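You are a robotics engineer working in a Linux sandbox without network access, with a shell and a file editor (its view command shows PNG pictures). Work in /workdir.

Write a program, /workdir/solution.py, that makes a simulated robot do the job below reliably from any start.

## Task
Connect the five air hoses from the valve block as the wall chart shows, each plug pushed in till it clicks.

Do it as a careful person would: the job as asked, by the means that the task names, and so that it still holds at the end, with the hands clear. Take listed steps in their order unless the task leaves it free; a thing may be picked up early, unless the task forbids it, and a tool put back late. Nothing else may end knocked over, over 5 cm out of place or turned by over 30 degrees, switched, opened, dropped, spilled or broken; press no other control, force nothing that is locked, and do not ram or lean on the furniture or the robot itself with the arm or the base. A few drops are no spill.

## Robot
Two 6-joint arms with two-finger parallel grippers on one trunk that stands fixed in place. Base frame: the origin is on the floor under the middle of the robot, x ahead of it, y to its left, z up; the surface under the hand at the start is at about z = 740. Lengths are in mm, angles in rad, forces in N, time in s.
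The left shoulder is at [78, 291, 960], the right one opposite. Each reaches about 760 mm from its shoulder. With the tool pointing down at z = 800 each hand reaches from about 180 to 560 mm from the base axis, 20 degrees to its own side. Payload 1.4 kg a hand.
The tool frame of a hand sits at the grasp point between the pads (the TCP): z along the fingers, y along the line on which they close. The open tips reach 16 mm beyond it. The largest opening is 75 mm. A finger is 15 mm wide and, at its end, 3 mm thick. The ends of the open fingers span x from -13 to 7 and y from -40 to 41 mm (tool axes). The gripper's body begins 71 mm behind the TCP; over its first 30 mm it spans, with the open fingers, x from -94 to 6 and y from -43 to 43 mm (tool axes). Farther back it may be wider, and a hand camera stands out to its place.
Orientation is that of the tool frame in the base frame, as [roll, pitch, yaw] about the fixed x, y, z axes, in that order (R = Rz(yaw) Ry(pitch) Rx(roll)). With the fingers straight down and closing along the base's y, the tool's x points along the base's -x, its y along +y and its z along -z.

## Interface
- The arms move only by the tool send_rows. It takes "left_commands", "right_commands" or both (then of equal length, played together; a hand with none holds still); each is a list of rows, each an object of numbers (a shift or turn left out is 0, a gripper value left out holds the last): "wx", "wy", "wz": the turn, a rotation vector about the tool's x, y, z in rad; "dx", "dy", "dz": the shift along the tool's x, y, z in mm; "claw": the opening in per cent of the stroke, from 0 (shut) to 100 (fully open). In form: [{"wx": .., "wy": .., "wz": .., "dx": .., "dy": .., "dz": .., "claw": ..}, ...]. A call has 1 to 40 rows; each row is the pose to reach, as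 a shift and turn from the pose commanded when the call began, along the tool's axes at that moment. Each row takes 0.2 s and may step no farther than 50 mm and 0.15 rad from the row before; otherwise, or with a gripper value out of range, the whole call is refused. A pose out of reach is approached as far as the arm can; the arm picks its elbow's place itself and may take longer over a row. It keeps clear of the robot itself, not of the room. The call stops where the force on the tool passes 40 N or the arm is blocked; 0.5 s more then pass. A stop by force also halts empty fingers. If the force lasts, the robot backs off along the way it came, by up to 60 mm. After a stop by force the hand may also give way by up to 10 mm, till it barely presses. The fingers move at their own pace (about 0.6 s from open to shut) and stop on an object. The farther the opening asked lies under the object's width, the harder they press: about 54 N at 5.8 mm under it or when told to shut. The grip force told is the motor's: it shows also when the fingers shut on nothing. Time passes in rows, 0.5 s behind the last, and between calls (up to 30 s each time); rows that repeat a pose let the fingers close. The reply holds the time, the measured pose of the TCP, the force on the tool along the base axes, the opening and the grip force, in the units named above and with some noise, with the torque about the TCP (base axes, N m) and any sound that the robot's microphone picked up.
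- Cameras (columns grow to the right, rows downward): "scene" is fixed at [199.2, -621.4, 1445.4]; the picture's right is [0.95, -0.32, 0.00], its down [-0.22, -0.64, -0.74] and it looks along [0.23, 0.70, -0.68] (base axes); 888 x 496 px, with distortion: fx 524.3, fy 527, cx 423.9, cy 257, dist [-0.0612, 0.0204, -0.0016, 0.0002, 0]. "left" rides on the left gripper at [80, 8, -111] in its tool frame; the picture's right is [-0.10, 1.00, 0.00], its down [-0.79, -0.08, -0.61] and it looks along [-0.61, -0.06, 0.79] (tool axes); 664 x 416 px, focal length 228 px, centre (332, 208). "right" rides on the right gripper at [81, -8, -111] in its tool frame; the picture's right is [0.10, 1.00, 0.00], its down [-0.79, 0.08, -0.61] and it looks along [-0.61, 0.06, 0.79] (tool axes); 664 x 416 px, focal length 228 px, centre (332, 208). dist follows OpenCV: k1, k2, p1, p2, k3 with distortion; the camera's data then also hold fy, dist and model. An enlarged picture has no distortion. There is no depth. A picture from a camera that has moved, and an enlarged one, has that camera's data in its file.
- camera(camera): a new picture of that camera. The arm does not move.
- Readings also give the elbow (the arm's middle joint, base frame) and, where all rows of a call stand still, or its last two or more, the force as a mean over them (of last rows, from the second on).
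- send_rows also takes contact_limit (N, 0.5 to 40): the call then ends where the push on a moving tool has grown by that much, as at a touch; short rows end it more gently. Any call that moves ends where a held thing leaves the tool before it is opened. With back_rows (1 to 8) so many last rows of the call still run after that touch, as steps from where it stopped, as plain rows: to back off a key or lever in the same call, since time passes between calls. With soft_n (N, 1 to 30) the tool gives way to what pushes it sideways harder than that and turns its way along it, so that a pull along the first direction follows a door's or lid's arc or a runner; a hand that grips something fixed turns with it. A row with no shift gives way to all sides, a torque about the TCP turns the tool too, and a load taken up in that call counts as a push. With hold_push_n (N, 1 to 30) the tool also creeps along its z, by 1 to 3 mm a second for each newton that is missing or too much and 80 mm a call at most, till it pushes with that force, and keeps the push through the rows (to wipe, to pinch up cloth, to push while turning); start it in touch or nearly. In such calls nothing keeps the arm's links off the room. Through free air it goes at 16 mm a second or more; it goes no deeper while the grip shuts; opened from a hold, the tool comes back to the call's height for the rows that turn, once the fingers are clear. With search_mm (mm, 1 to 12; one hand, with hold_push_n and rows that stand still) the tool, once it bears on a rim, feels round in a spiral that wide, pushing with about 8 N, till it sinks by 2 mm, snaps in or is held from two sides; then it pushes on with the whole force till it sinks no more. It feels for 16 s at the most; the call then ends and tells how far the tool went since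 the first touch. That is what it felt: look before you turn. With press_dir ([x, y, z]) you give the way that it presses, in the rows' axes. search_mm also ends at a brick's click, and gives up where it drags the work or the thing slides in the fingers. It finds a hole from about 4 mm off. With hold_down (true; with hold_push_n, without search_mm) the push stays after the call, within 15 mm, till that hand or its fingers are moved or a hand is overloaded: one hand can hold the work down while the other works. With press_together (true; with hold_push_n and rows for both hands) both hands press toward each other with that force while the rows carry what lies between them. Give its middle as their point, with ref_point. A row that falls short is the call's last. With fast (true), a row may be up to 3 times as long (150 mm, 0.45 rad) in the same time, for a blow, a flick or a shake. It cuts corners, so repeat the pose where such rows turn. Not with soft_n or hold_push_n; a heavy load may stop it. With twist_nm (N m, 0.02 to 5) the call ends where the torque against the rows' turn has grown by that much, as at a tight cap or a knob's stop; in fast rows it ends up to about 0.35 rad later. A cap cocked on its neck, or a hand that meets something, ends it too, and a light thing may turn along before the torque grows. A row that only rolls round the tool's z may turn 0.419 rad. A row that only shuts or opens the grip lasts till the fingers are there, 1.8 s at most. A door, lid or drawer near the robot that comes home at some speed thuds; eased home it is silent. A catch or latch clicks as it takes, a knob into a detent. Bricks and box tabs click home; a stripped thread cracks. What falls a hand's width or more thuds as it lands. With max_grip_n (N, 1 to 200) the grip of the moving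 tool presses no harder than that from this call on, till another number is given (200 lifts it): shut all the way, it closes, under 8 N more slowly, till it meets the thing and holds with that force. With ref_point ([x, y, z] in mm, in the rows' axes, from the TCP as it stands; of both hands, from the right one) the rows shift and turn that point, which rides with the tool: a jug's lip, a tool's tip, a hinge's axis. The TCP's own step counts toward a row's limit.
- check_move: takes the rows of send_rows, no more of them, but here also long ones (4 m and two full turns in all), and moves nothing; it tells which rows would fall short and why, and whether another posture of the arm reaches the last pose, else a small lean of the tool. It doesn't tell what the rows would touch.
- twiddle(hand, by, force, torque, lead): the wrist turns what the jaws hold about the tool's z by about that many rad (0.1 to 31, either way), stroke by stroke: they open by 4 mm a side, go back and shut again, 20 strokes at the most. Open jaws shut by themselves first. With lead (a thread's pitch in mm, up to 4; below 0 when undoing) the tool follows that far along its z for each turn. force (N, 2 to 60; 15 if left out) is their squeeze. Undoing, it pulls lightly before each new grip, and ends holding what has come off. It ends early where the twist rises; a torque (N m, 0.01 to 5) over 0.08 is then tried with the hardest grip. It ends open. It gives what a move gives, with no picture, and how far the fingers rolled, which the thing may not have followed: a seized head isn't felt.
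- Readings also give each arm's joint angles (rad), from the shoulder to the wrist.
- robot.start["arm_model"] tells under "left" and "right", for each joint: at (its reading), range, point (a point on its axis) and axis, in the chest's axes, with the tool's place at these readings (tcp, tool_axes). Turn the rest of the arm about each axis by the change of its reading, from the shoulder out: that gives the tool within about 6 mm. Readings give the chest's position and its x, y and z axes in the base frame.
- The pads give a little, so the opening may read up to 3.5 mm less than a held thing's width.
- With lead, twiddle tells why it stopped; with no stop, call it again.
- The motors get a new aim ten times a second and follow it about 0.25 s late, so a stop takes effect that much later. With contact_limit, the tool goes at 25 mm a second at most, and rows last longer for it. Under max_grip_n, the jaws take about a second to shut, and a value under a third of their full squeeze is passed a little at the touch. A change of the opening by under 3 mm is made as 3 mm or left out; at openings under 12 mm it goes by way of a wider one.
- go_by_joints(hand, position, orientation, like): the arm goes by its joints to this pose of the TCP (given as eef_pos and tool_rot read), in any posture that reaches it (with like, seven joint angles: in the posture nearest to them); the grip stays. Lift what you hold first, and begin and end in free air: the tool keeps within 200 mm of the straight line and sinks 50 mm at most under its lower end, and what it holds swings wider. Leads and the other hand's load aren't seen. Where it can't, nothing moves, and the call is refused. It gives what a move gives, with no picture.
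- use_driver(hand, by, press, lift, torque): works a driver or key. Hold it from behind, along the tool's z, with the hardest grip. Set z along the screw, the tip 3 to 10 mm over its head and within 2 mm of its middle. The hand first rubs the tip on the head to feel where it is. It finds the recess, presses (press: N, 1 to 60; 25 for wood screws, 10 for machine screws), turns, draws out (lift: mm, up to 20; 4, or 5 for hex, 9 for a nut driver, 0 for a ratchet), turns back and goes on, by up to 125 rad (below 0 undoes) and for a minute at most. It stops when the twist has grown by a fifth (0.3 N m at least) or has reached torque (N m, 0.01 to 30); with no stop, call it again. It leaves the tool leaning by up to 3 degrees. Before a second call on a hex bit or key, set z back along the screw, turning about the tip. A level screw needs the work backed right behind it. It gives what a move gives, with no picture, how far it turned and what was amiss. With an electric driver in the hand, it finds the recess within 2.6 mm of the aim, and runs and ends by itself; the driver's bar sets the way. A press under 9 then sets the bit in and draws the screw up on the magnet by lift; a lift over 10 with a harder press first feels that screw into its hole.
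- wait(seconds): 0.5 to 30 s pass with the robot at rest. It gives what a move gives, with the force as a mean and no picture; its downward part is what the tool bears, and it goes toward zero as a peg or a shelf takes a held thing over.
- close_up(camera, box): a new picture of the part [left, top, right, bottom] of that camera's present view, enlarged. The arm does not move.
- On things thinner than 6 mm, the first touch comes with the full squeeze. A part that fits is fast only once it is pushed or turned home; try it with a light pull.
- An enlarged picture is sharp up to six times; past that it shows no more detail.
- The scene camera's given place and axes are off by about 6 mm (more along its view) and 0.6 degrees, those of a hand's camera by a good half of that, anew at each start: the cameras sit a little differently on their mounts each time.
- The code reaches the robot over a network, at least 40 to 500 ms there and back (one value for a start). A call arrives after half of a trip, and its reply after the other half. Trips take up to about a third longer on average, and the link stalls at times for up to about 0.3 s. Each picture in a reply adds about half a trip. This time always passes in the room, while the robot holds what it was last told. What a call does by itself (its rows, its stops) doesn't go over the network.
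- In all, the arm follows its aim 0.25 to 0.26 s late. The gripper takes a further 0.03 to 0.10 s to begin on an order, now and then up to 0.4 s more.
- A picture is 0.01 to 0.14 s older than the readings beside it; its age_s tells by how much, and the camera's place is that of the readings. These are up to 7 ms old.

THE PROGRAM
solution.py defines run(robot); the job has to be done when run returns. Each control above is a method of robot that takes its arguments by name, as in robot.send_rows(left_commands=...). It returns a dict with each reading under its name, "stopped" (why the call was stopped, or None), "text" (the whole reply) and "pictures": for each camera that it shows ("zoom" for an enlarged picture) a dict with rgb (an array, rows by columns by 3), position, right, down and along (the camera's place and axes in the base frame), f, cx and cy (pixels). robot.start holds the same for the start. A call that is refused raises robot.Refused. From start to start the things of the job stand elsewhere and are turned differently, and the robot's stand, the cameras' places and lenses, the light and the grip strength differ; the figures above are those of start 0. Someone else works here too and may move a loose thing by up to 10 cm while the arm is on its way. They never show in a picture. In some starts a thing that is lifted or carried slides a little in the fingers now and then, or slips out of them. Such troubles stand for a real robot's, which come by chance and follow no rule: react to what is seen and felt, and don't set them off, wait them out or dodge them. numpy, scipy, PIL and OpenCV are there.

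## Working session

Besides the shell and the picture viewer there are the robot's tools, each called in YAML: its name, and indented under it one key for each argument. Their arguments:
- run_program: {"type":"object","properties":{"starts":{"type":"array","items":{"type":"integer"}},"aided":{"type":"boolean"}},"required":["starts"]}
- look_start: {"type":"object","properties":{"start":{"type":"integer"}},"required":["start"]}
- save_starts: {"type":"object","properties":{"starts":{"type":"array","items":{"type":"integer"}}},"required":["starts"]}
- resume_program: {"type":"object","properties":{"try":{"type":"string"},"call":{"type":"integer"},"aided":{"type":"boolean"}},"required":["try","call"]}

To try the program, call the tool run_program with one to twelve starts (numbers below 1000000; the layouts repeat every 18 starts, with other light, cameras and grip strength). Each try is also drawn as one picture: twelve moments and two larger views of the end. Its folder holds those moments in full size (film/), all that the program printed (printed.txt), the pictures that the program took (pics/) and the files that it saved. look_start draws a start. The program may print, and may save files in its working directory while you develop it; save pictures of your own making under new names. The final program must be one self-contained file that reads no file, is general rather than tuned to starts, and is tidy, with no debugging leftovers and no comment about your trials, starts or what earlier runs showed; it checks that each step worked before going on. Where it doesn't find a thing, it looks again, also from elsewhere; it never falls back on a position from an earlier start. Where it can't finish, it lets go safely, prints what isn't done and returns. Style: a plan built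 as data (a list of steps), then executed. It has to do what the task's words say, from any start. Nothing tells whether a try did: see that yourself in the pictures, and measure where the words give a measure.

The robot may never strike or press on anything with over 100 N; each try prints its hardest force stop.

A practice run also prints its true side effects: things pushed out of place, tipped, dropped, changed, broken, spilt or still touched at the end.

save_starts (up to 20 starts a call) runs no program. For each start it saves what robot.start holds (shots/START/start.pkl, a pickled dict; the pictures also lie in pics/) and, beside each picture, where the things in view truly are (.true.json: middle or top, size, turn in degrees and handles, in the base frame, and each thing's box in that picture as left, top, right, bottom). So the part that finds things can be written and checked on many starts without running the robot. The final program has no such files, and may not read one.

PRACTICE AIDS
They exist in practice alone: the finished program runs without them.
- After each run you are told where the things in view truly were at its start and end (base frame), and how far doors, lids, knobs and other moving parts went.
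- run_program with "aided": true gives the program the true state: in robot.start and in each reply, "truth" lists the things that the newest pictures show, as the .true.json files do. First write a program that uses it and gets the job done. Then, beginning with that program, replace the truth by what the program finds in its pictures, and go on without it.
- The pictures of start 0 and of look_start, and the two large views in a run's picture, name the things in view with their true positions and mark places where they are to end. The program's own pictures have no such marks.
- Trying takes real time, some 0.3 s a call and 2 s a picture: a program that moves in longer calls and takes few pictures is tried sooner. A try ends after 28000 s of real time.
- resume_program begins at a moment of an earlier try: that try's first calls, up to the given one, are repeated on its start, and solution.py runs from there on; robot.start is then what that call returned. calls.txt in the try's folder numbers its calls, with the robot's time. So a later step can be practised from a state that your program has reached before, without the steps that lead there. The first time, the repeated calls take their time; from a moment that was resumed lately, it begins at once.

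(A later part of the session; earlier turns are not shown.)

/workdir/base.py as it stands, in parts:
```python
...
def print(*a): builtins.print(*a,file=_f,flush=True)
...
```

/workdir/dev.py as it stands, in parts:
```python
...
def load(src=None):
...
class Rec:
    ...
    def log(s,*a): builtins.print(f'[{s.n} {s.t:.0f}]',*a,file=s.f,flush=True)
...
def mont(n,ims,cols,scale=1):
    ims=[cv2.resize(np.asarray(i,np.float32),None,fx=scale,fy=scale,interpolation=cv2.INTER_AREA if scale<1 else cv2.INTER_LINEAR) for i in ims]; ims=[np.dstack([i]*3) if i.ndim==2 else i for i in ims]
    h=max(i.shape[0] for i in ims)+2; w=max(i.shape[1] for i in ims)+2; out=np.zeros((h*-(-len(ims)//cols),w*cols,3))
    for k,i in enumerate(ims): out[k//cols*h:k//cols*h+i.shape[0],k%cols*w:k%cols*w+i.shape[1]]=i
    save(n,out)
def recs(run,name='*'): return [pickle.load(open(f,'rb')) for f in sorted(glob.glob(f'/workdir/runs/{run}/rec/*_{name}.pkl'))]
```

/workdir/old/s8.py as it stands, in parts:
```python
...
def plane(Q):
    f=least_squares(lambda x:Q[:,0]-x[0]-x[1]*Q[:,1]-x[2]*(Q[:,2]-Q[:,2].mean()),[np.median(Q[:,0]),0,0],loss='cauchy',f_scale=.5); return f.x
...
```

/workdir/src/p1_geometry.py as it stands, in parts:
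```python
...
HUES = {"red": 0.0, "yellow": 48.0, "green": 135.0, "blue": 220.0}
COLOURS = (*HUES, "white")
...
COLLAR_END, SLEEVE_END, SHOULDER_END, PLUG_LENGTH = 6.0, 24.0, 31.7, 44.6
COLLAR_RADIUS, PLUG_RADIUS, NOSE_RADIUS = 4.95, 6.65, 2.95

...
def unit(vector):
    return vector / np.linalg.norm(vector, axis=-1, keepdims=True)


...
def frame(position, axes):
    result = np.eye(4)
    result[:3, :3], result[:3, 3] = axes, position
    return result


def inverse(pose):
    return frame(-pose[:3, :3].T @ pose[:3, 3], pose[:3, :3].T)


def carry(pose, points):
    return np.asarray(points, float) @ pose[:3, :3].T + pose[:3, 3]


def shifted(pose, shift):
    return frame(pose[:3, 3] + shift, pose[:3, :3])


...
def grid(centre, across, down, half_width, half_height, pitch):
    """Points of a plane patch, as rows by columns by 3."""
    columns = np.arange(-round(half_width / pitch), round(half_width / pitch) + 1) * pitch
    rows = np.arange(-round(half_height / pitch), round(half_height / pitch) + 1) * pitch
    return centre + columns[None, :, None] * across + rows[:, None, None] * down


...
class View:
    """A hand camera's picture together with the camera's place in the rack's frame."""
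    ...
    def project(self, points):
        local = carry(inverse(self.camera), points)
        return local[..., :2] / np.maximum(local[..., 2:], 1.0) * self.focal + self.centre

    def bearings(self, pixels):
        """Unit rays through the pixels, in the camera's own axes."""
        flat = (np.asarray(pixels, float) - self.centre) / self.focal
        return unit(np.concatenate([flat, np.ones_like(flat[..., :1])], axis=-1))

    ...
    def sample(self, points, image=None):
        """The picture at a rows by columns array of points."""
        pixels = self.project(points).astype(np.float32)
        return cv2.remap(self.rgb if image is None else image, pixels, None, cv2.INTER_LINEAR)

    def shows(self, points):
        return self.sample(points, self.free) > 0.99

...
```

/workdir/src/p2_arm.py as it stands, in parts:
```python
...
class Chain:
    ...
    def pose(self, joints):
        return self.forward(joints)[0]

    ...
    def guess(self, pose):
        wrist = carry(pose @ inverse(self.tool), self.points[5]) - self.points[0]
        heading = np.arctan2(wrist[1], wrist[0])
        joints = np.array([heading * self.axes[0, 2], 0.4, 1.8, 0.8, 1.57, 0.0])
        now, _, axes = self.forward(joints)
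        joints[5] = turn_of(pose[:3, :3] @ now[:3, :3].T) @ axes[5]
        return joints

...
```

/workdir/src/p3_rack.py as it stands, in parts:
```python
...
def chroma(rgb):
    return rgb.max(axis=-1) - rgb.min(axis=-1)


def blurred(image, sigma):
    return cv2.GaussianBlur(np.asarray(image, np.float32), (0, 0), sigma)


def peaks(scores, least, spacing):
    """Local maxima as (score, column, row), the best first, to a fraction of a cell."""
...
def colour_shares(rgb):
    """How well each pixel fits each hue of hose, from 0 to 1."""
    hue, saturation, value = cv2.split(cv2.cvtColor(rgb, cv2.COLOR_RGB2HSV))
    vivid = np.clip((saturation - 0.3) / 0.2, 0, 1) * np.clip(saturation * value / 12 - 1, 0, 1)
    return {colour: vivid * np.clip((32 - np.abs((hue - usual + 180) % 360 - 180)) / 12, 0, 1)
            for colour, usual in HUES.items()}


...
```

run_program:
  starts: [0,4,9]
  aided: true

```text
start 0: the program ran to its end; ended at 77 s after 55 calls; force stops 0; side effects: none; picture: runs/010_start0/film.png
truly, at the start (base frame, mm): yellow air hose middle [296.0, 182.0, 743.0]; yellow hose plug middle [312.0, 407.0, 747.0], turned 175.0 degrees; yellow hose plug middle [276.0, -43.0, 747.0], turned -5.0 degrees; blue air hose middle [396.0, 11.0, 743.0]; blue hose plug middle [392.0, 236.0, 747.0], turned -179.0 degrees; blue hose plug middle [396.0, -215.0, 747.0], turned 0.0 degrees; green air hose middle [184.0, 46.0, 743.0]; green hose plug middle [179.0, 272.0, 747.0], turned -179.0 degrees; green hose plug middle [184.0, -179.0, 747.0], turned 1.0 degrees; red air hose middle [263.0, 63.0, 743.0]; red hose plug middle [270.0, 288.0, 747.0], turned 178.0 degrees; red hose plug middle [251.0, -162.0, 747.0], turned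 -3.0 degrees; white air hose middle [351.0, -45.0, 743.0]; white hose plug middle [358.0, 180.0, 747.0], turned 178.0 degrees; white hose plug middle [340.0, -271.0, 747.0], turned -2.0 degrees
truly, at the end (base frame, mm): yellow air hose middle [296.0, 182.0, 743.0]; yellow hose plug middle [312.0, 407.0, 747.0], turned 175.0 degrees; yellow hose plug middle [276.0, -43.0, 747.0], turned -5.0 degrees; blue air hose middle [396.0, 11.0, 743.0]; blue hose plug middle [392.0, 236.0, 747.0], turned -179.0 degrees; blue hose plug middle [396.0, -215.0, 747.0], turned 0.0 degrees; green air hose middle [184.0, 46.0, 743.0]; green hose plug middle [184.0, -179.0, 747.0], turned 1.0 degrees; red air hose middle [263.0, 63.0, 743.0]; red hose plug middle [270.0, 288.0, 747.0], turned 178.0 degrees; red hose plug middle [251.0, -162.0, 747.0], turned -3.0 degrees; white air hose middle [351.0, -45.0, 743.0]; white hose plug middle [358.0, 180.0, 747.0], turned 178.0 degrees; white hose plug middle [340.0, -271.0, 747.0], turned -2.0 degrees; lens barrel middle [325.0, -640.0, 827.0], turned -90.0 degrees; scrap tray middle [355.0, -450.0, 751.0], turned -90.0 degrees
EXC the left arm has no clear way to the place

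start 4: the program ran to its end; ended at 57 s after 57 calls; force stops 0; side effects: none; picture: runs/010_start4/film.png
truly, at the start (base frame, mm): yellow air hose middle [330.0, -21.0, 743.0]; yellow hose plug middle [300.0, 203.0, 747.0], turned -173.0 degrees; yellow hose plug middle [356.0, -245.0, 747.0], turned 7.0 degrees; blue air hose middle [404.0, -75.0, 745.0]; blue hose plug middle [343.0, 142.0, 747.0], turned -166.0 degrees; blue hose plug middle [458.0, -294.0, 747.0], turned 15.0 degrees; green air hose middle [243.0, -144.0, 743.0]; green hose plug middle [242.0, 81.0, 747.0], turned 180.0 degrees; green hose plug middle [240.0, -369.0, 747.0], turned 0.0 degrees; red air hose middle [348.0, -11.0, 744.0]; red hose plug middle [400.0, 208.0, 747.0], turned 169.0 degrees; red hose plug middle [293.0, -230.0, 747.0], turned -11.0 degrees; white air hose middle [437.0, -8.0, 743.0]; white hose plug middle [460.0, 216.0, 747.0], turned 173.0 degrees; white hose plug middle [404.0, -232.0, 747.0], turned -7.0 degrees
truly, at the end (base frame, mm): yellow air hose middle [330.0, -21.0, 743.0]; yellow hose plug middle [300.0, 203.0, 747.0], turned -173.0 degrees; yellow hose plug middle [356.0, -245.0, 747.0], turned 7.0 degrees; blue air hose middle [404.0, -75.0, 745.0]; blue hose plug middle [343.0, 142.0, 747.0], turned -166.0 degrees; blue hose plug middle [458.0, -294.0, 747.0], turned 15.0 degrees; green air hose middle [243.0, -144.0, 743.0]; green hose plug middle [242.0, 81.0, 747.0], turned 180.0 degrees; green hose plug middle [240.0, -369.0, 747.0], turned 0.0 degrees; red air hose middle [348.0, -11.0, 744.0]; red hose plug middle [400.0, 208.0, 747.0], turned 169.0 degrees; red hose plug middle [293.0, -230.0, 747.0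], turned -11.0 degrees; white air hose middle [437.0, -8.0, 743.0]; white hose plug middle [460.0, 216.0, 747.0], turned 173.0 degrees; white hose plug middle [404.0, -232.0, 747.0], turned -7.0 degrees; scrap tray middle [405.0, -600.0, 751.0], turned -90.0 degrees
EXC the left arm has no clear way to the place

start 9: the program ran to its end; ended at 76 s after 60 calls; force stops 0; side effects: none; picture: runs/010_start9/film.png
truly, at the start (base frame, mm): yellow air hose middle [385.0, 190.0, 743.0]; yellow hose plug middle [362.0, 414.0, 747.0], turned -175.0 degrees; yellow hose plug middle [404.0, -35.0, 747.0], turned 5.0 degrees; blue air hose middle [495.0, -14.0, 743.0]; blue hose plug middle [474.0, 210.0, 747.0], turned 160.0 degrees; blue hose plug middle [511.0, -238.0, 747.0], turned 2.0 degrees; green air hose middle [385.0, -3.0, 744.0]; green hose plug middle [327.0, 214.0, 747.0], turned -169.0 degrees; green hose plug middle [436.0, -222.0, 747.0], turned 16.0 degrees; red air hose middle [346.0, 63.0, 743.0]; red hose plug middle [352.0, 287.0, 747.0], turned -179.0 degrees; red hose plug middle [332.0, -162.0, 747.0], turned -3.0 degrees; white air hose middle [441.0, 181.0, 746.0]; white hose plug middle [480.0, 374.0, 747.0], turned -177.0 degrees; white hose plug middle [275.0, 116.0, 747.0], turned -105.0 degrees
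truly, at the end (base frame, mm): yellow air hose middle [385.0, 190.0, 743.0]; yellow hose plug middle [362.0, 414.0, 747.0], turned -175.0 degrees; yellow hose plug middle [404.0, -35.0, 747.0], turned 5.0 degrees; blue air hose middle [495.0, -14.0, 743.0]; blue hose plug middle [474.0, 210.0, 747.0], turned 160.0 degrees; blue hose plug middle [511.0, -238.0, 747.0], turned 2.0 degrees; green air hose middle [385.0, -3.0, 744.0]; green hose plug middle [327.0, 214.0, 747.0], turned -169.0 degrees; green hose plug middle [436.0, -222.0, 747.0], turned 16.0 degrees; red air hose middle [346.0, 63.0, 743.0]; red hose plug middle [352.0, 287.0, 747.0], turned -179.0 degrees; red hose plug middle [332.0, -162.0, 747.0], turned -3.0 degrees; white air hose middle [441.0, 181.0, 746.0]; white hose plug middle [480.0, 374.0, 747.0], turned -177.0 degrees; white hose plug middle [275.0, 116.0, 747.0], turned -105.0 degrees; copper nozzle middle [425.0, -590.0, 875.0], turned -90.0 degrees
EXC the left arm has no clear way to the place
```

```bash
cd /workdir && cut -c1-200 runs/010_start0/log.txt | grep -v '^  \|^Trace'; for s in 4 9; do grep -v ' lead \|landm' runs/010_start$s/log.txt | cut -c1-200| grep -v '^    \|^Trace'; done; python3 - <<'E'
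from dev import *
S=load()
ims=[]
for s in(0,4,9):
    ims+=[a[0].rgb for a,k,r in recs(f'010_start{s}','find_socket_row')][:1]+[a[0].rgb for a,k,r in recs(f'010_start{s}','find_fingertips')][:1]+[v.rgb for v,*_ in recs(f'010_start{s}','survey')][:1]
mont('v/a.png',ims,3,.8)
E
```

```text
[1 4]   r 15 [-262.1 -438.8  251. ] lead [ 0.61  7.31 -3.62 -5.38 -1.93 -4.65]
[2 8]   l 11 [-170.1   60.   191.6] lead [ 1.36  6.26 -0.92  0.93  4.87  6.98]
[3 8] find_socket_row 1 9
[4 10]   l 6 [-140.55   74.06  150.44] lead [-5.97 -4.27  2.76 -4.02 -3.42 -8.53]
[5 10] find_landmarks 2 11
[6 13]   l 7 [-90.44 157.86  95.38] lead [ 0.44 10.06 -4.27  1.63 -2.35 -2.61]
[7 13] find_landmarks 3 7
[8 16]   l 5 [-45.   218.56  58.19] lead [ 0.44  7.25  3.09 -2.78 -4.39 -2.81]
[9 16] find_landmarks 4 7
[10 19]   l 9 [-110.45  286.26   73.3 ] lead [ -9.1    1.84   5.82  -4.7  -12.19 -12.14]
[11 19] find_landmarks 5 4
[12 22]   l 8 [-157.01  208.9    81.35] lead [  6.24 -12.61  10.88   6.99  -2.23  -5.41]
[13 22] find_landmarks 6 4
[14 25]   l 9 [-169.07  129.66   51.89] lead [ 0.69  4.85  4.47 -3.02 -5.45 -3.2 ]
[15 25] find_landmarks 7 7
[16 29]   l 13 [-128.62   -7.76  112.59] lead [ 8.06  2.94  1.48 -3.75  3.43 10.65]
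[17 29] find_landmarks 8 4
[18 32]   l 8 [-44.05 -59.8   57.47] lead [-0.54  9.12  0.23 -2.96 -2.58 -0.17]
[19 32] find_landmarks 9 7
[20 38]   l 20 [-141.49  148.18   83.96] lead [-8.71 -0.64 -0.74  2.84 -4.57 -3.53]
[21 38] find_landmarks 10 2
[22 43]   l 17 [-198.97  250.12  152.35] lead [ -3.09 -11.91   6.29   8.33  -6.23  -1.91]
[23 43] find_landmarks 11 8
[24 46]   l 9 [-155.08  154.62  112.99] lead [ 10.43   8.8  -13.57   7.48  -4.63   9.41]
[25 47]   l 1 [-155.08  154.62  112.99] lead [ 10.43   8.8  -13.57   7.48  -4.63   9.41]
[26 47] find_fingertips 12 3
[27 50]   l 6 [-104.03  101.75  113.34] lead [ 1.63  6.94 -9.52  8.82 -2.32  5.17]
[28 51]   l 1 [-104.03  101.75  113.44] lead [ 1.63  7.08 -9.34  8.5  -2.32  5.17]
[29 51] find_fingertips 13 3
[29 51] CAL left 11 [1.37 2.73 4.39] [3.65 1.99] [-456.97  -49.57 -743.9 ] [-0.95 -4.09  1.84]
[30 55]   l 12 [-129.73   12.35  157.41] lead [ 9.04 -5.86  4.28 -1.2   9.   10.41]
[41 62]   l 7 [-54.75  10.99 297.94] lead [ -0.47   4.15  -2.62 -11.76   6.66  -8.64]
[44 62]   ! read_chart a sign cannot be read 15
[44 62] CHART a sign cannot be read
[45 68]   l 16 [-194.42  201.47  220.94] lead [ 2.93  3.4  10.3   0.42 -2.89  2.01]
[50 72]   l 8 [-59.77 181.85 199.95] lead [ -0.52  16.33 -24.82  12.39  -3.04  -5.24]
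[54 76]   l 8 [-128.39   -8.86  209.98] lead [ -4.48  12.51 -12.89   6.69  -3.87   0.52]
[55 76] Traceback (most recent call last):
sol.Setback: the left arm has no clear way to the place

[3 6] find_socket_row 1 10
[28 38] find_fingertips 13 3
[31 40] find_fingertips 14 3
[31 40] CAL left 12 [1.9  3.78 5.76] [1.75 1.21] [-486.57  102.56 -742.12] [-3.89 -3.1   4.24]
[46 47]   ! read_chart a sign cannot be read 16
[46 47] CHART a sign cannot be read
[57 56] Traceback (most recent call last):
  File "solution.py", line 20, in run
  File "sol.py", line 429, in travel
  File "sol.py", line 425, in route
sol.Setback: the left arm has no clear way to the place

[3 8] find_socket_row 1 10
[30 48] find_fingertips 14 3
[33 51] find_fingertips 15 3
[33 51] CAL left 13 [1.51 3.42 7.13] [2.59 0.99] [-555.31 -101.75 -741.44] [2.54 1.65 0.5 ]
[48 61]   ! read_chart a sign cannot be read 17
[48 61] CHART a sign cannot be read
[60 76] Traceback (most recent call last):
  File "solution.py", line 20, in run
  File "sol.py", line 429, in travel
  File "sol.py", line 425, in route
sol.Setback: the left arm has no clear way to the place
```

View /workdir/v/a.png

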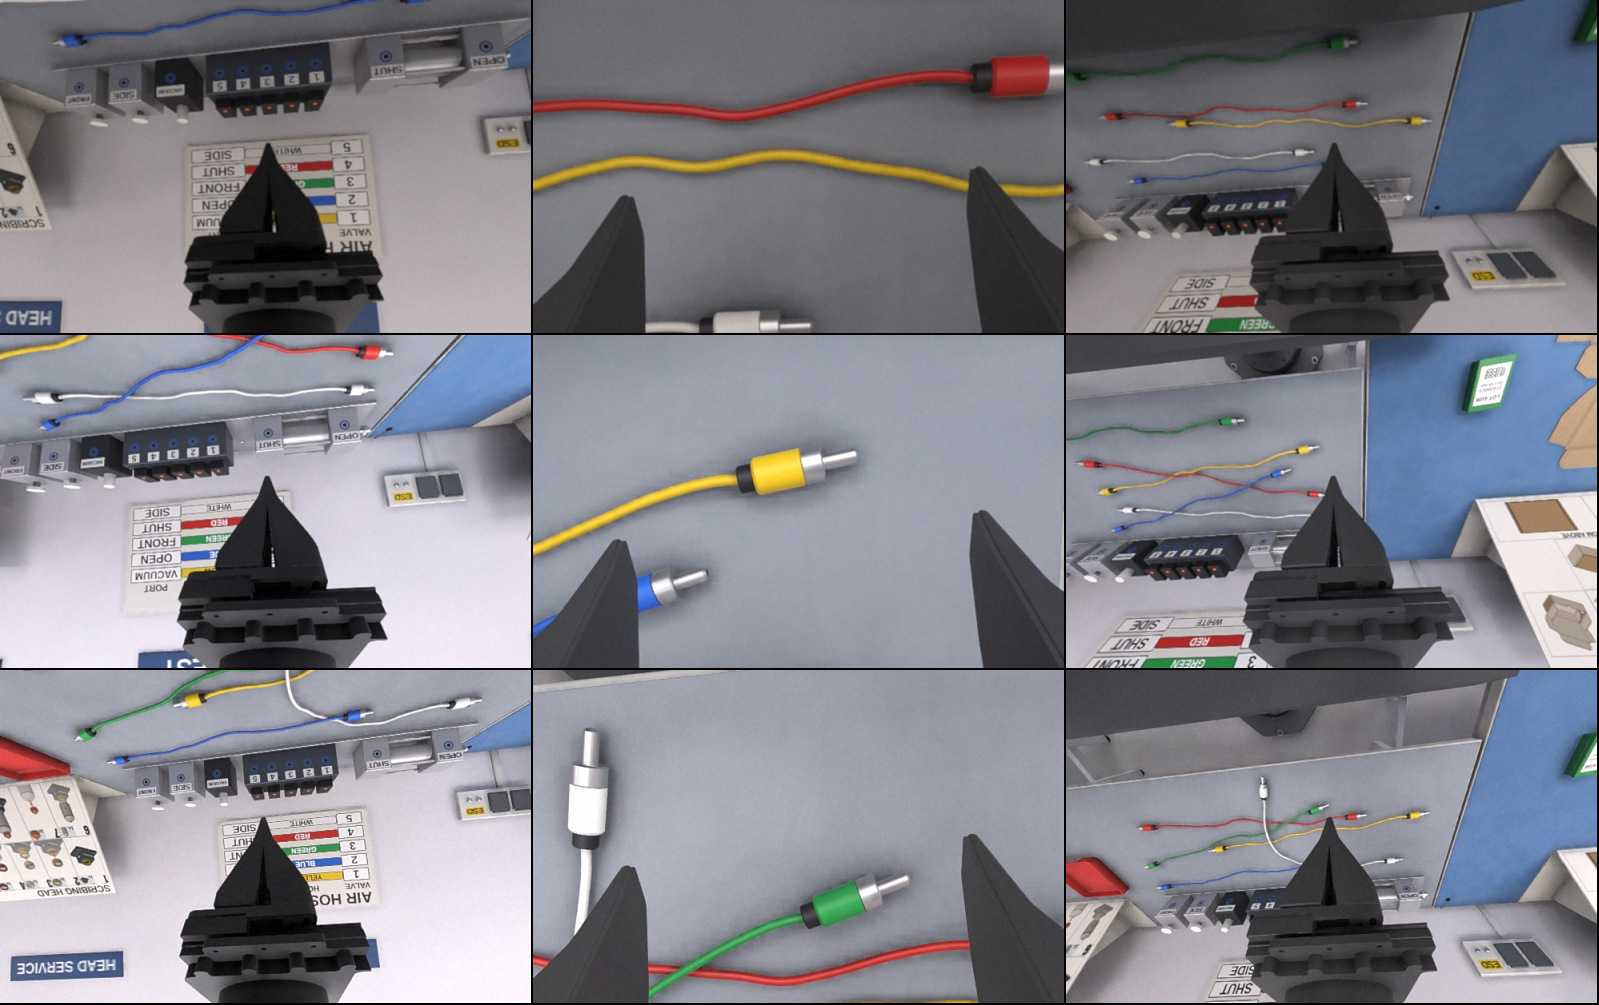

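```bash
cd /workdir && python3 - <<'E'
from dev import *
S=load(); from sol import *
ims=[]
for s in(0,4,9):
    (cv,lv),k,r=recs(f'010_start{s}','read_chart')[0]
    row=[]
    for v,y in zip(cv,(CHART_VALVE_Y,BAR_LEFT,CHART_PORT_Y)):
        g=grid(CHART_ROWS[2]+y*Y,-Y,-Z,70,100,.8); row.append(v.sample(g)*(.5+.5*v.shows(g))[...,None])
    L=[]
    for v,so in zip(lv,SOCKETS):
        g=grid(so+LABEL_RISE*Z,-Y,-Z,25,10,.4); L.append((v.sample(g)*(.5+.5*v.shows(g))[...,None])[:50])
    L=np.hstack([np.vstack(L[:5]),np.vstack(L[5:])])
    ims.append(np.hstack([r[:250] for r in row]+[L]))
    for a,k,r in recs(f'010_start{s}','find_landmarks')[5:6]: ims.append(a[0].rgb)
mont('v/a.png',ims,2,1)
E
```

```text
(no output)
```

View /workdir/v/a.png

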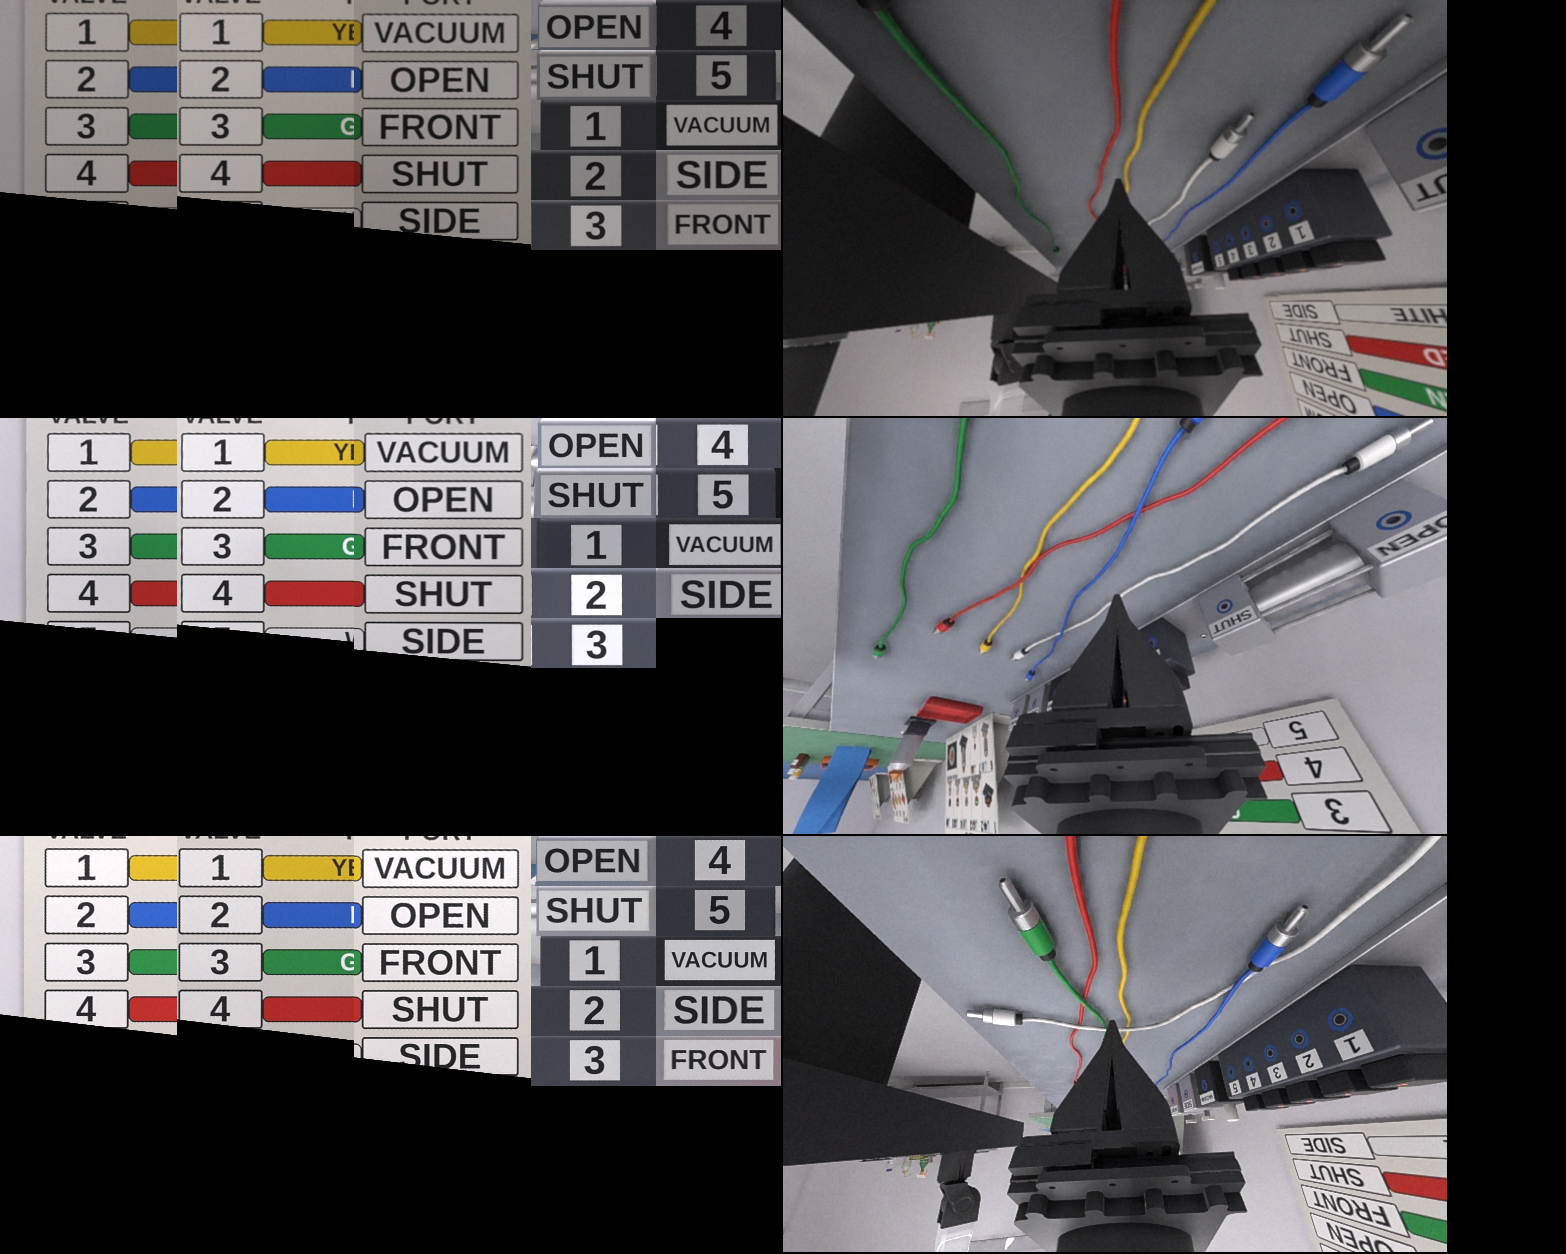

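```bash
cd /workdir && python3 - <<'E'
from dev import *
S=load(); from sol import *
D={'bot':[], 'top':[]}
for s,b,t in((0,[(0,140),(272,288)],[(0,345),(210,315)]),(9,[(0,214),(240,289)],[(0,327),(238,307)])):
    v=recs(f'010_start{s}','find_landmarks')[5][0][0]; sv,T,B=recs(f'010_start{s}','survey')[0]
    C=inverse(B)@v.camera
    for n,px in(('bot',b),('top',t)):
        r=v.bearings(px)@C[:3,:3].T; print(s,n,C[:3,3],[ (C[:3,3]+q*(x-C[0,3])/q[0]) for x in(150,170) for q in r[:1]])
ims=[]
for s in(0,4,9):
  for sv,T,B in recs(f'010_start{s}','survey')[:1]:
    g=grid(np.array([150,200,860.]),-Y,-X,250,60,.5); im=sv.sample(carry(B,g))*2; im[::20,::50]=[255,0,0]; im[120,::5]=[0,255,0]; ims.append(im); print(carry(inverse(B),sv.eye))
mont('v/a.png',ims,1,1)
E
```

```text
0 bot [270.07 302.62 852.11] [array([150.  , 220.  , 789.02]), array([170.  , 233.76, 799.52])]
0 top [270.07 302.62 852.11] [array([150.  , 189.72, 862.79]), array([170.  , 208.53, 861.01])]
9 bot [367.97 309.91 848.39] [array([150.  , 133.5 , 780.01]), array([170.  , 149.68, 786.28])]
9 top [367.97 309.91 848.39] [array([150.  , 101.29, 854.67]), array([170.  , 120.44, 854.1 ])]
[ 193.21  255.57 1078.85]
[ 198.24  253.64 1076.25]
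[ 190.    258.26 1080.72]
```

View /workdir/v/a.png

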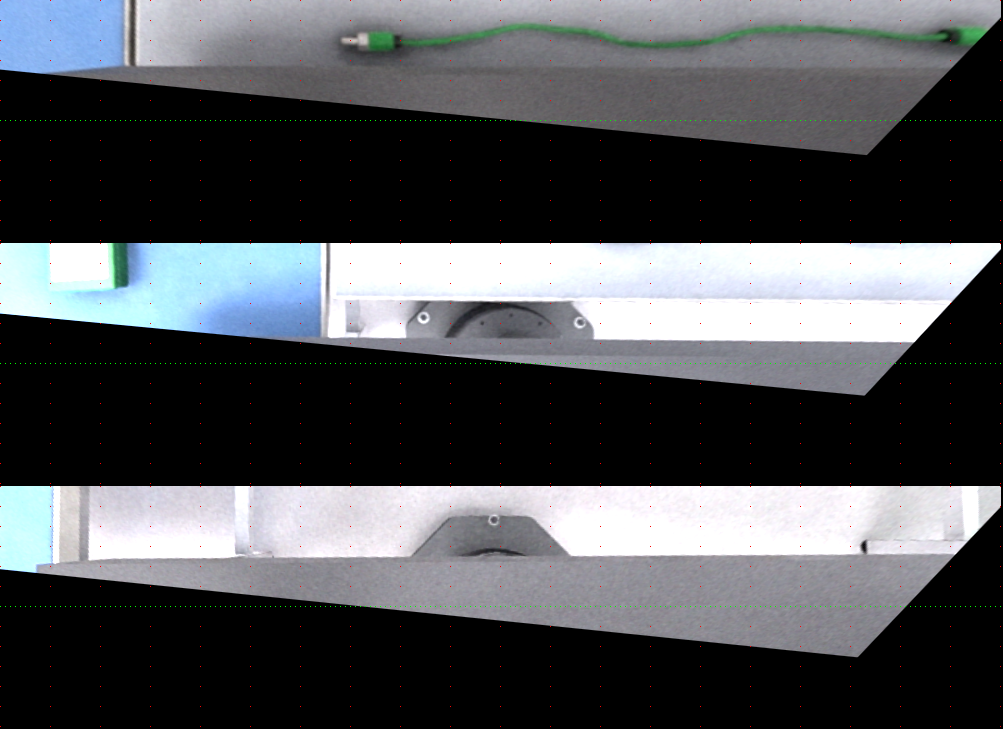

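```bash
cd /workdir && cat > src/p4_plugs.py <<'E'


# ---------------------------------------------------------------- seeing the plugs

@dataclass
class Plug:
    """A plug's pose: the middle of its coloured sleeve, and the way its nose points."""

    colour: str
    middle: np.ndarray
    direction: np.ndarray
    quality: float = 0.0

    def at(self, station):
        return self.middle + np.multiply.outer(station - SLEEVE_MIDDLE, self.direction)

    def moved(self, pose):
        return Plug(self.colour, carry(pose, self.middle), pose[:3, :3] @ self.direction,
                    self.quality)

    def hull(self):
        return self.at(np.linspace(0, PLUG_LENGTH, 6))

    @property
    def yaw(self):
        return np.degrees(np.arctan2(self.direction[1], self.direction[0]))


DARK, TINTED, ANY = range(3)


def plug_outline():
    """Edge points as rows of station, radius, angle from the eye's side, whether the edge runs
    round the plug, and what lies on its inner or rear side."""
    def sides(first, last, radius, count, kind):
        return [(station, radius, side * 1.52, 0, kind)
                for side in (-1, 1) for station in np.linspace(first, last, count)]

    def arc(station, radius, count, kind, middle=0.0):
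        return [(station, radius, middle + angle, 1, kind)
                for angle in np.linspace(-1.2, 1.2, count)]

    return np.array(sides(1.0, 5.0, COLLAR_RADIUS, 4, DARK)
                    + arc(0.4, COLLAR_RADIUS - 0.2, 10, DARK, np.pi)
                    + arc(COLLAR_END, COLLAR_RADIUS, 14, DARK)
                    + sides(8.0, SLEEVE_END - 1, PLUG_RADIUS, 10, TINTED)
                    + arc(SLEEVE_END - 0.3, PLUG_RADIUS, 14, TINTED)
                    + sides(SLEEVE_END + 1, SHOULDER_END - 1, PLUG_RADIUS, 3, ANY)
                    + arc(SHOULDER_END - 0.6, PLUG_RADIUS - 0.05, 12, ANY)
                    + sides(PLUG_LENGTH - 6, PLUG_LENGTH - 1, NOSE_RADIUS, 4, ANY)
                    + arc(PLUG_LENGTH - 0.7, NOSE_RADIUS - 0.1, 6, ANY)).T


OUTLINE = plug_outline()


def outline_points(eye, middles, directions):
    """For many poses of a plug, its edge points and the way across each edge."""
    station, radius, angle, is_arc, _ = OUTLINE[:, None, :, None]
    middles, directions = middles[:, None], directions[:, None]
    sideways = unit(np.cross(directions, eye - middles))
    facing = np.cross(sideways, directions)
    outward = np.cos(angle) * facing + np.sin(angle) * sideways
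    points = middles + (station - SLEEVE_MIDDLE) * directions + radius * outward
    across = np.cross(np.cos(angle) * sideways - np.sin(angle) * facing, points - eye)
    return points, np.where(is_arc > 0, unit(across), outward)


def tint(rgb, colour):
    """How strongly each pixel leans to the colour, in steps of a just clear difference."""
    if colour == "white":
        return np.log(rgb.min(axis=-1) + 10) / 0.15
    angle = np.radians(HUES[colour] - np.array([0, 120, 240], np.float32))
    return np.arcsinh(rgb @ np.cos(angle) / 40) * 2.5


def edge_fit(view, colour, blur):
    """A function that tells, for many poses, how far the picture bears out each edge point."""
    light = np.log(view.rgb + 10)
    signed = blurred(np.dstack([-light.max(axis=-1) / 0.45, tint(view.rgb, colour)]), blur)
    light = blurred(light / 0.25, blur)
    kind = OUTLINE[4].copy()
    if colour == "white":
        kind[(kind == TINTED) & (OUTLINE[3] > 0)] = ANY

    def responses(poses):
        points, across = outline_points(view.eye, poses[:, :3], poses[:, 3:])
        across = across * ((points - view.eye) @ view.camera[:3, 2:3]) * 1.3 * blur / view.focal
        step, change = (view.sample(points - across, image) - view.sample(points + across, image)
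                        for image in (signed, light))
        strength = np.choose(kind.astype(int), [step[..., 0], step[..., 1],
                                                np.linalg.norm(change, axis=-1)])
        return strength / (1 + np.abs(strength))

    return responses


def fit_plug(view, guess, reach, swing, normal, slack):
    """The pose of a plug that suits the picture best.

    It lies within about reach (mm) and swing (rad) of the guess, in the plane through the guess
    that has this normal; slack is how far (mm, rad) it may stand out of that plane.
    """
    random = np.random.default_rng(0)
    along, aside = guess.direction, np.cross(normal, guess.direction)
    count = 1500 if swing < 1 else 4000
    angles = random.uniform(-swing, swing, (count, 1))
    poses = np.hstack([guess.middle + random.normal(0, reach / 2, (count, 2)) @ [along, aside],
                       np.cos(angles) * along + np.sin(angles) * aside])
    pixels_per_mm = view.focal / ((guess.middle - view.eye) @ view.camera[:3, 2])
    sight = np.r_[unit(guess.middle - view.eye), 0, 0, 0]
    for softness in (1.3, 0.7, 0.35, 0.2):
        responses = edge_fit(view, guess.colour, max(softness * pixels_per_mm, 0.9))
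        for _ in range(5):
            strays = np.c_[(poses[:, :3] - guess.middle) @ normal, poses[:, 3:] @ normal] / slack
            scores = responses(poses).mean(axis=1) - 0.01 * np.log1p(strays ** 2).sum(axis=1)
            best = poses[np.argsort(-scores)[:20]]
            first, second, third = best[random.integers(20, size=(3, 200))]
            jitter = random.normal(0, 1, (200, 6)) * np.repeat([1.0, 0.07], 3)
            jitter += random.normal(0, 4, (200, 1)) * sight
            poses = first + random.uniform(0, 0.8, (200, 1)) * (second - third + softness * jitter)
            poses = np.vstack([best, np.hstack([poses[:, :3], unit(poses[:, 3:])])])
    plug = Plug(guess.colour, best[0, :3], best[0, 3:], scores.max())
    if not looks_like_plug(view, plug):
        plug.quality = 0.0
    return plug


def looks_like_plug(view, plug):
    """Whether a sleeve of the right colour and a dark collar lie where the pose has them."""
    facing = unit(np.cross(np.cross(plug.direction, view.eye - plug.middle), plug.direction))
    sleeve = plug.at(np.linspace(COLLAR_END + 2, SLEEVE_END - 2, 12)) + PLUG_RADIUS * facing
    collar = plug.at(np.linspace(1, 4, 4)) + COLLAR_RADIUS * facing
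    sleeve, collar = view.sample(sleeve[None]), view.sample(collar[None])
    shares = {colour: share.mean() for colour, share in colour_shares(sleeve).items()}
    shares["white"] = 1 - sum(shares.values())
    contrast = np.median(sleeve.max(axis=-1)) / (np.median(collar.max(axis=-1)) + 1)
    return shares[plug.colour] > 0.5 and (contrast > 1.6 or plug.colour != "white")


def table_shares(view, pitch=1.5):
    """A plan of the table: its points, which of them are in view, and each colour's share."""
    points = grid(np.array([-190.0, 0.0, PLUG_RADIUS]), Y, X, 560, 183, pitch)
    rgb = view.sample(points)
    sight = points - view.eye
    shown = view.shows(points) & (unit(sight)[..., 2] < -0.45)
    shares = colour_shares(rgb)
    grey = rgb.min(axis=-1)
    filled = np.where(shown, grey, np.median(grey[shown]) if shown.any() else 0)
    table = cv2.medianBlur(filled.astype(np.uint8), 31).astype(np.float32) + 1
    shares["white"] = np.clip((grey / table - 1.08) / 0.15, 0, 1) * (chroma(rgb) < 0.25 * grey)
    return points, shown, {colour: share * shown for colour, share in shares.items()}


def sleeve_spots(view, colour):
    """Places on the table with a patch of that colour about as large as a plug's sleeve."""
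    points, _, shares = table_shares(view)
    scores = blurred(shares[colour], 2.3) - blurred(shares[colour], 9.0)
    return [points[round(row), round(column)] for _, column, row in peaks(scores, 0.4, 13)[:6]]
E
sed -i 's/^COLLAR_RADIUS, PLUG_RADIUS/SLEEVE_MIDDLE = (COLLAR_END + SLEEVE_END) \/ 2\nCOLLAR_RADIUS, PLUG_RADIUS/' src/p1_geometry.py
cat >> dev.py <<'E'
def drawplug(v,p,size=300,mm=32):
    import sol as S
    pts,ac=S.outline_points(v.eye,p.middle[None],p.direction[None]); c=v.project(p.at(22.)); k=size/2/(mm*v.focal/((p.middle-v.eye)@v.camera[:3,2]))
    M=np.array([[k,0,size/2-k*c[0]],[0,k,size/2-k*c[1]]]); im=np.clip(cv2.warpAffine(v.rgb,M,(size,size),flags=cv2.INTER_CUBIC),0,255).astype(np.uint8)
    for u in (v.project(pts[0])-c)*k+size/2: cv2.circle(im,(int(u[0]*16),int(u[1]*16)),8,(255,0,255),-1,cv2.LINE_AA,4)
    cv2.putText(im,f'{p.quality:.2f}',(2,14),0,.5,(0,255,255)); return im
E
cat > t3.py <<'E'
from dev import *
S=load(); from sol import *
ims=[];rg=np.random.default_rng(1)
for s,o in((0,[445,50,740]),(4,[495,-100,740]),(9,[545,100,740])):
    for v,t,c in recs(f'010_start{s}','plug'):
        col=t['name'].split()[0]; c=np.array(t['centre'])-o; a=np.radians(t['yaw']-90); d=np.array([np.cos(a),np.sin(a),0]); m=c-7.3*d; m[2]=6.65
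        t0=time.time(); p=fit_plug(v,Plug(col,m+[*rg.normal(0,2,2),0],X),6,np.pi,Z,(2,.06))
        print(s,col,p.middle-m,round((p.yaw-t['yaw']+90+180)%360-180,1),p.direction[2].round(3),p.quality.round(2),round(time.time()-t0,2)); ims.append(drawplug(v,p))
    for v,T,B in recs(f'010_start{s}','survey'):
        print({c:[int(min(np.linalg.norm(np.array(t['centre'])-o-x) for t in T if t['name']==c+' hose plug')) for x in sleeve_spots(v,c)] for c in COLOURS})
for run,idx in(('005',(18,20,28)),('009',(3,7,17))):
    L=pickle.load(open(f'runs/{run}_start4/log.pkl','rb'))
    for i in idx:
        r=[x for k,x in L[:i] if k=='rows'][-1]; p=L[i][1]['pictures']['zoom']; T=frame(r['left_eef_pos'],Rotation.from_euler('xyz',r['left_tool_rot']).as_matrix())
        C=shifted(inverse(T)@frame(p['position'],np.array([p['right'],p['down'],p['along']]).T),np.array([-3.89,-3.1,4.24])); v=View(p,None,C,[])
        q=fit_plug(v,Plug('red',np.array([0,0,11.]),unit(np.array([-.866,0,.5]))),8,.35,Y,(.7,.03)); print(q.middle,q.direction,q.quality,q.at(44.6),v.project(q.at(44.6))); ims.append(drawplug(v,q,mm=18))
mont('v/a.png',ims,6)
E
python3 t3.py
```

```text
0 yellow [-1.15 -1.8   0.65] 1.1 -0.008 0.52 0.61
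0 green [-1.04 -1.62  2.74] -0.2 -0.039 0.48 0.56
0 red [-0.92 -0.67  0.97] -0.3 -0.023 0.5 0.54
0 blue [-3.76  0.35  3.53] -1.6 -0.095 0.45 0.55
0 white [-3.11 -0.26  1.  ] -1.3 -0.172 0.48 0.66
{'red': [7, 1], 'yellow': [6, 1, 24, 57], 'green': [9, 1], 'blue': [2, 20], 'white': [4, 8, 204, 68, 145, 240]}
{'red': [5], 'yellow': [5, 3, 36, 25], 'green': [], 'blue': [8, 1, 25], 'white': [8, 70, 65, 225, 76, 243]}
{'red': [4, 4, 240, 278], 'yellow': [6, 3, 28], 'green': [5], 'blue': [6, 3], 'white': [4, 6, 73, 228, 68, 150]}
4 yellow [ 1.31 -0.79  0.12] -2.6 -0.181 0.51 0.56
4 green [ 0.98  1.38 -0.31] -1.5 -0.132 0.45 0.52
4 blue [-0.24  0.42  0.39] -0.3 -0.163 0.48 0.54
4 red [-0.72 -0.36  0.91] -1.5 -0.123 0.51 0.51
4 white [-0.98 -0.3   1.13] -1.6 -0.08 0.53 0.57
{'red': [9, 4, 28, 180, 205], 'yellow': [9, 4, 26], 'green': [8], 'blue': [9, 2, 25, 250], 'white': [4, 304, 320, 300, 51, 163]}
{'red': [8], 'yellow': [7], 'green': [], 'blue': [8, 9, 25, 180], 'white': [3, 5, 161, 59, 74, 119]}
{'red': [5, 7, 341, 180], 'yellow': [4, 7], 'green': [5], 'blue': [6, 5, 152], 'white': [7, 4, 251, 92, 59, 39]}
9 white [-0.65  0.3  -0.09] 1.6 -0.08 0.58 0.61
9 yellow [-1.64 -1.26  0.63] 0.6 0.001 0.53 0.56
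9 blue [ 1.42 -1.7   0.65] 20.6 -0.152 0.44 0.54
9 green [-0.51 -0.26  1.72] 5.3 -0.154 0.47 0.55
9 red [-1.43 -0.19  0.87] 0.5 0.002 0.54 0.56
9 white [-1.74 -0.83  0.87] 0.5 -0.009 0.56 0.61
{'red': [7, 4, 220, 212, 190, 26], 'yellow': [6, 4], 'green': [7, 5], 'blue': [3], 'white': [6, 5, 318, 314, 418, 436]}
{'red': [7, 2, 222, 267, 244, 26], 'yellow': [5, 3, 25], 'green': [7, 1], 'blue': [2, 12, 24, 32], 'white': [5, 5, 437, 151, 99, 116]}
{'red': [5, 4, 193], 'yellow': [6, 4, 26], 'green': [6, 6], 'blue': [6, 5, 83, 30, 63, 80], 'white': [3, 2, 154, 435, 102, 150]}
[-1.49 -1.65 13.13] [-0.91 -0.    0.42] 0.427889538589474 [-28.39  -1.7   25.47] [362.88 259.75]
[-2.57 -1.53 13.63] [-0.91  0.    0.41] 0.48160326388689323 [-29.54  -1.51  25.84] [363.11 260.54]
[-0.13 -1.35 13.4 ] [-0.82 -0.01  0.57] 0.41521603069132934 [-24.51  -1.73  30.19] [356.99 217.11]
[-0.14 -1.56 13.4 ] [-0.83 -0.01  0.56] 0.4261815774968979 [-24.56  -1.97  30.12] [357.17 217.83]
[-0.68 -1.53 14.6 ] [-0.83 -0.01  0.56] 0.43348713761581925 [-25.3   -1.95  31.03] [357.14 219.84]
[-3.52 -1.21 14.99] [-0.93 -0.    0.37] 0.5002075809480795 [-31.02  -1.35  25.93] [363.24 269.01]
```

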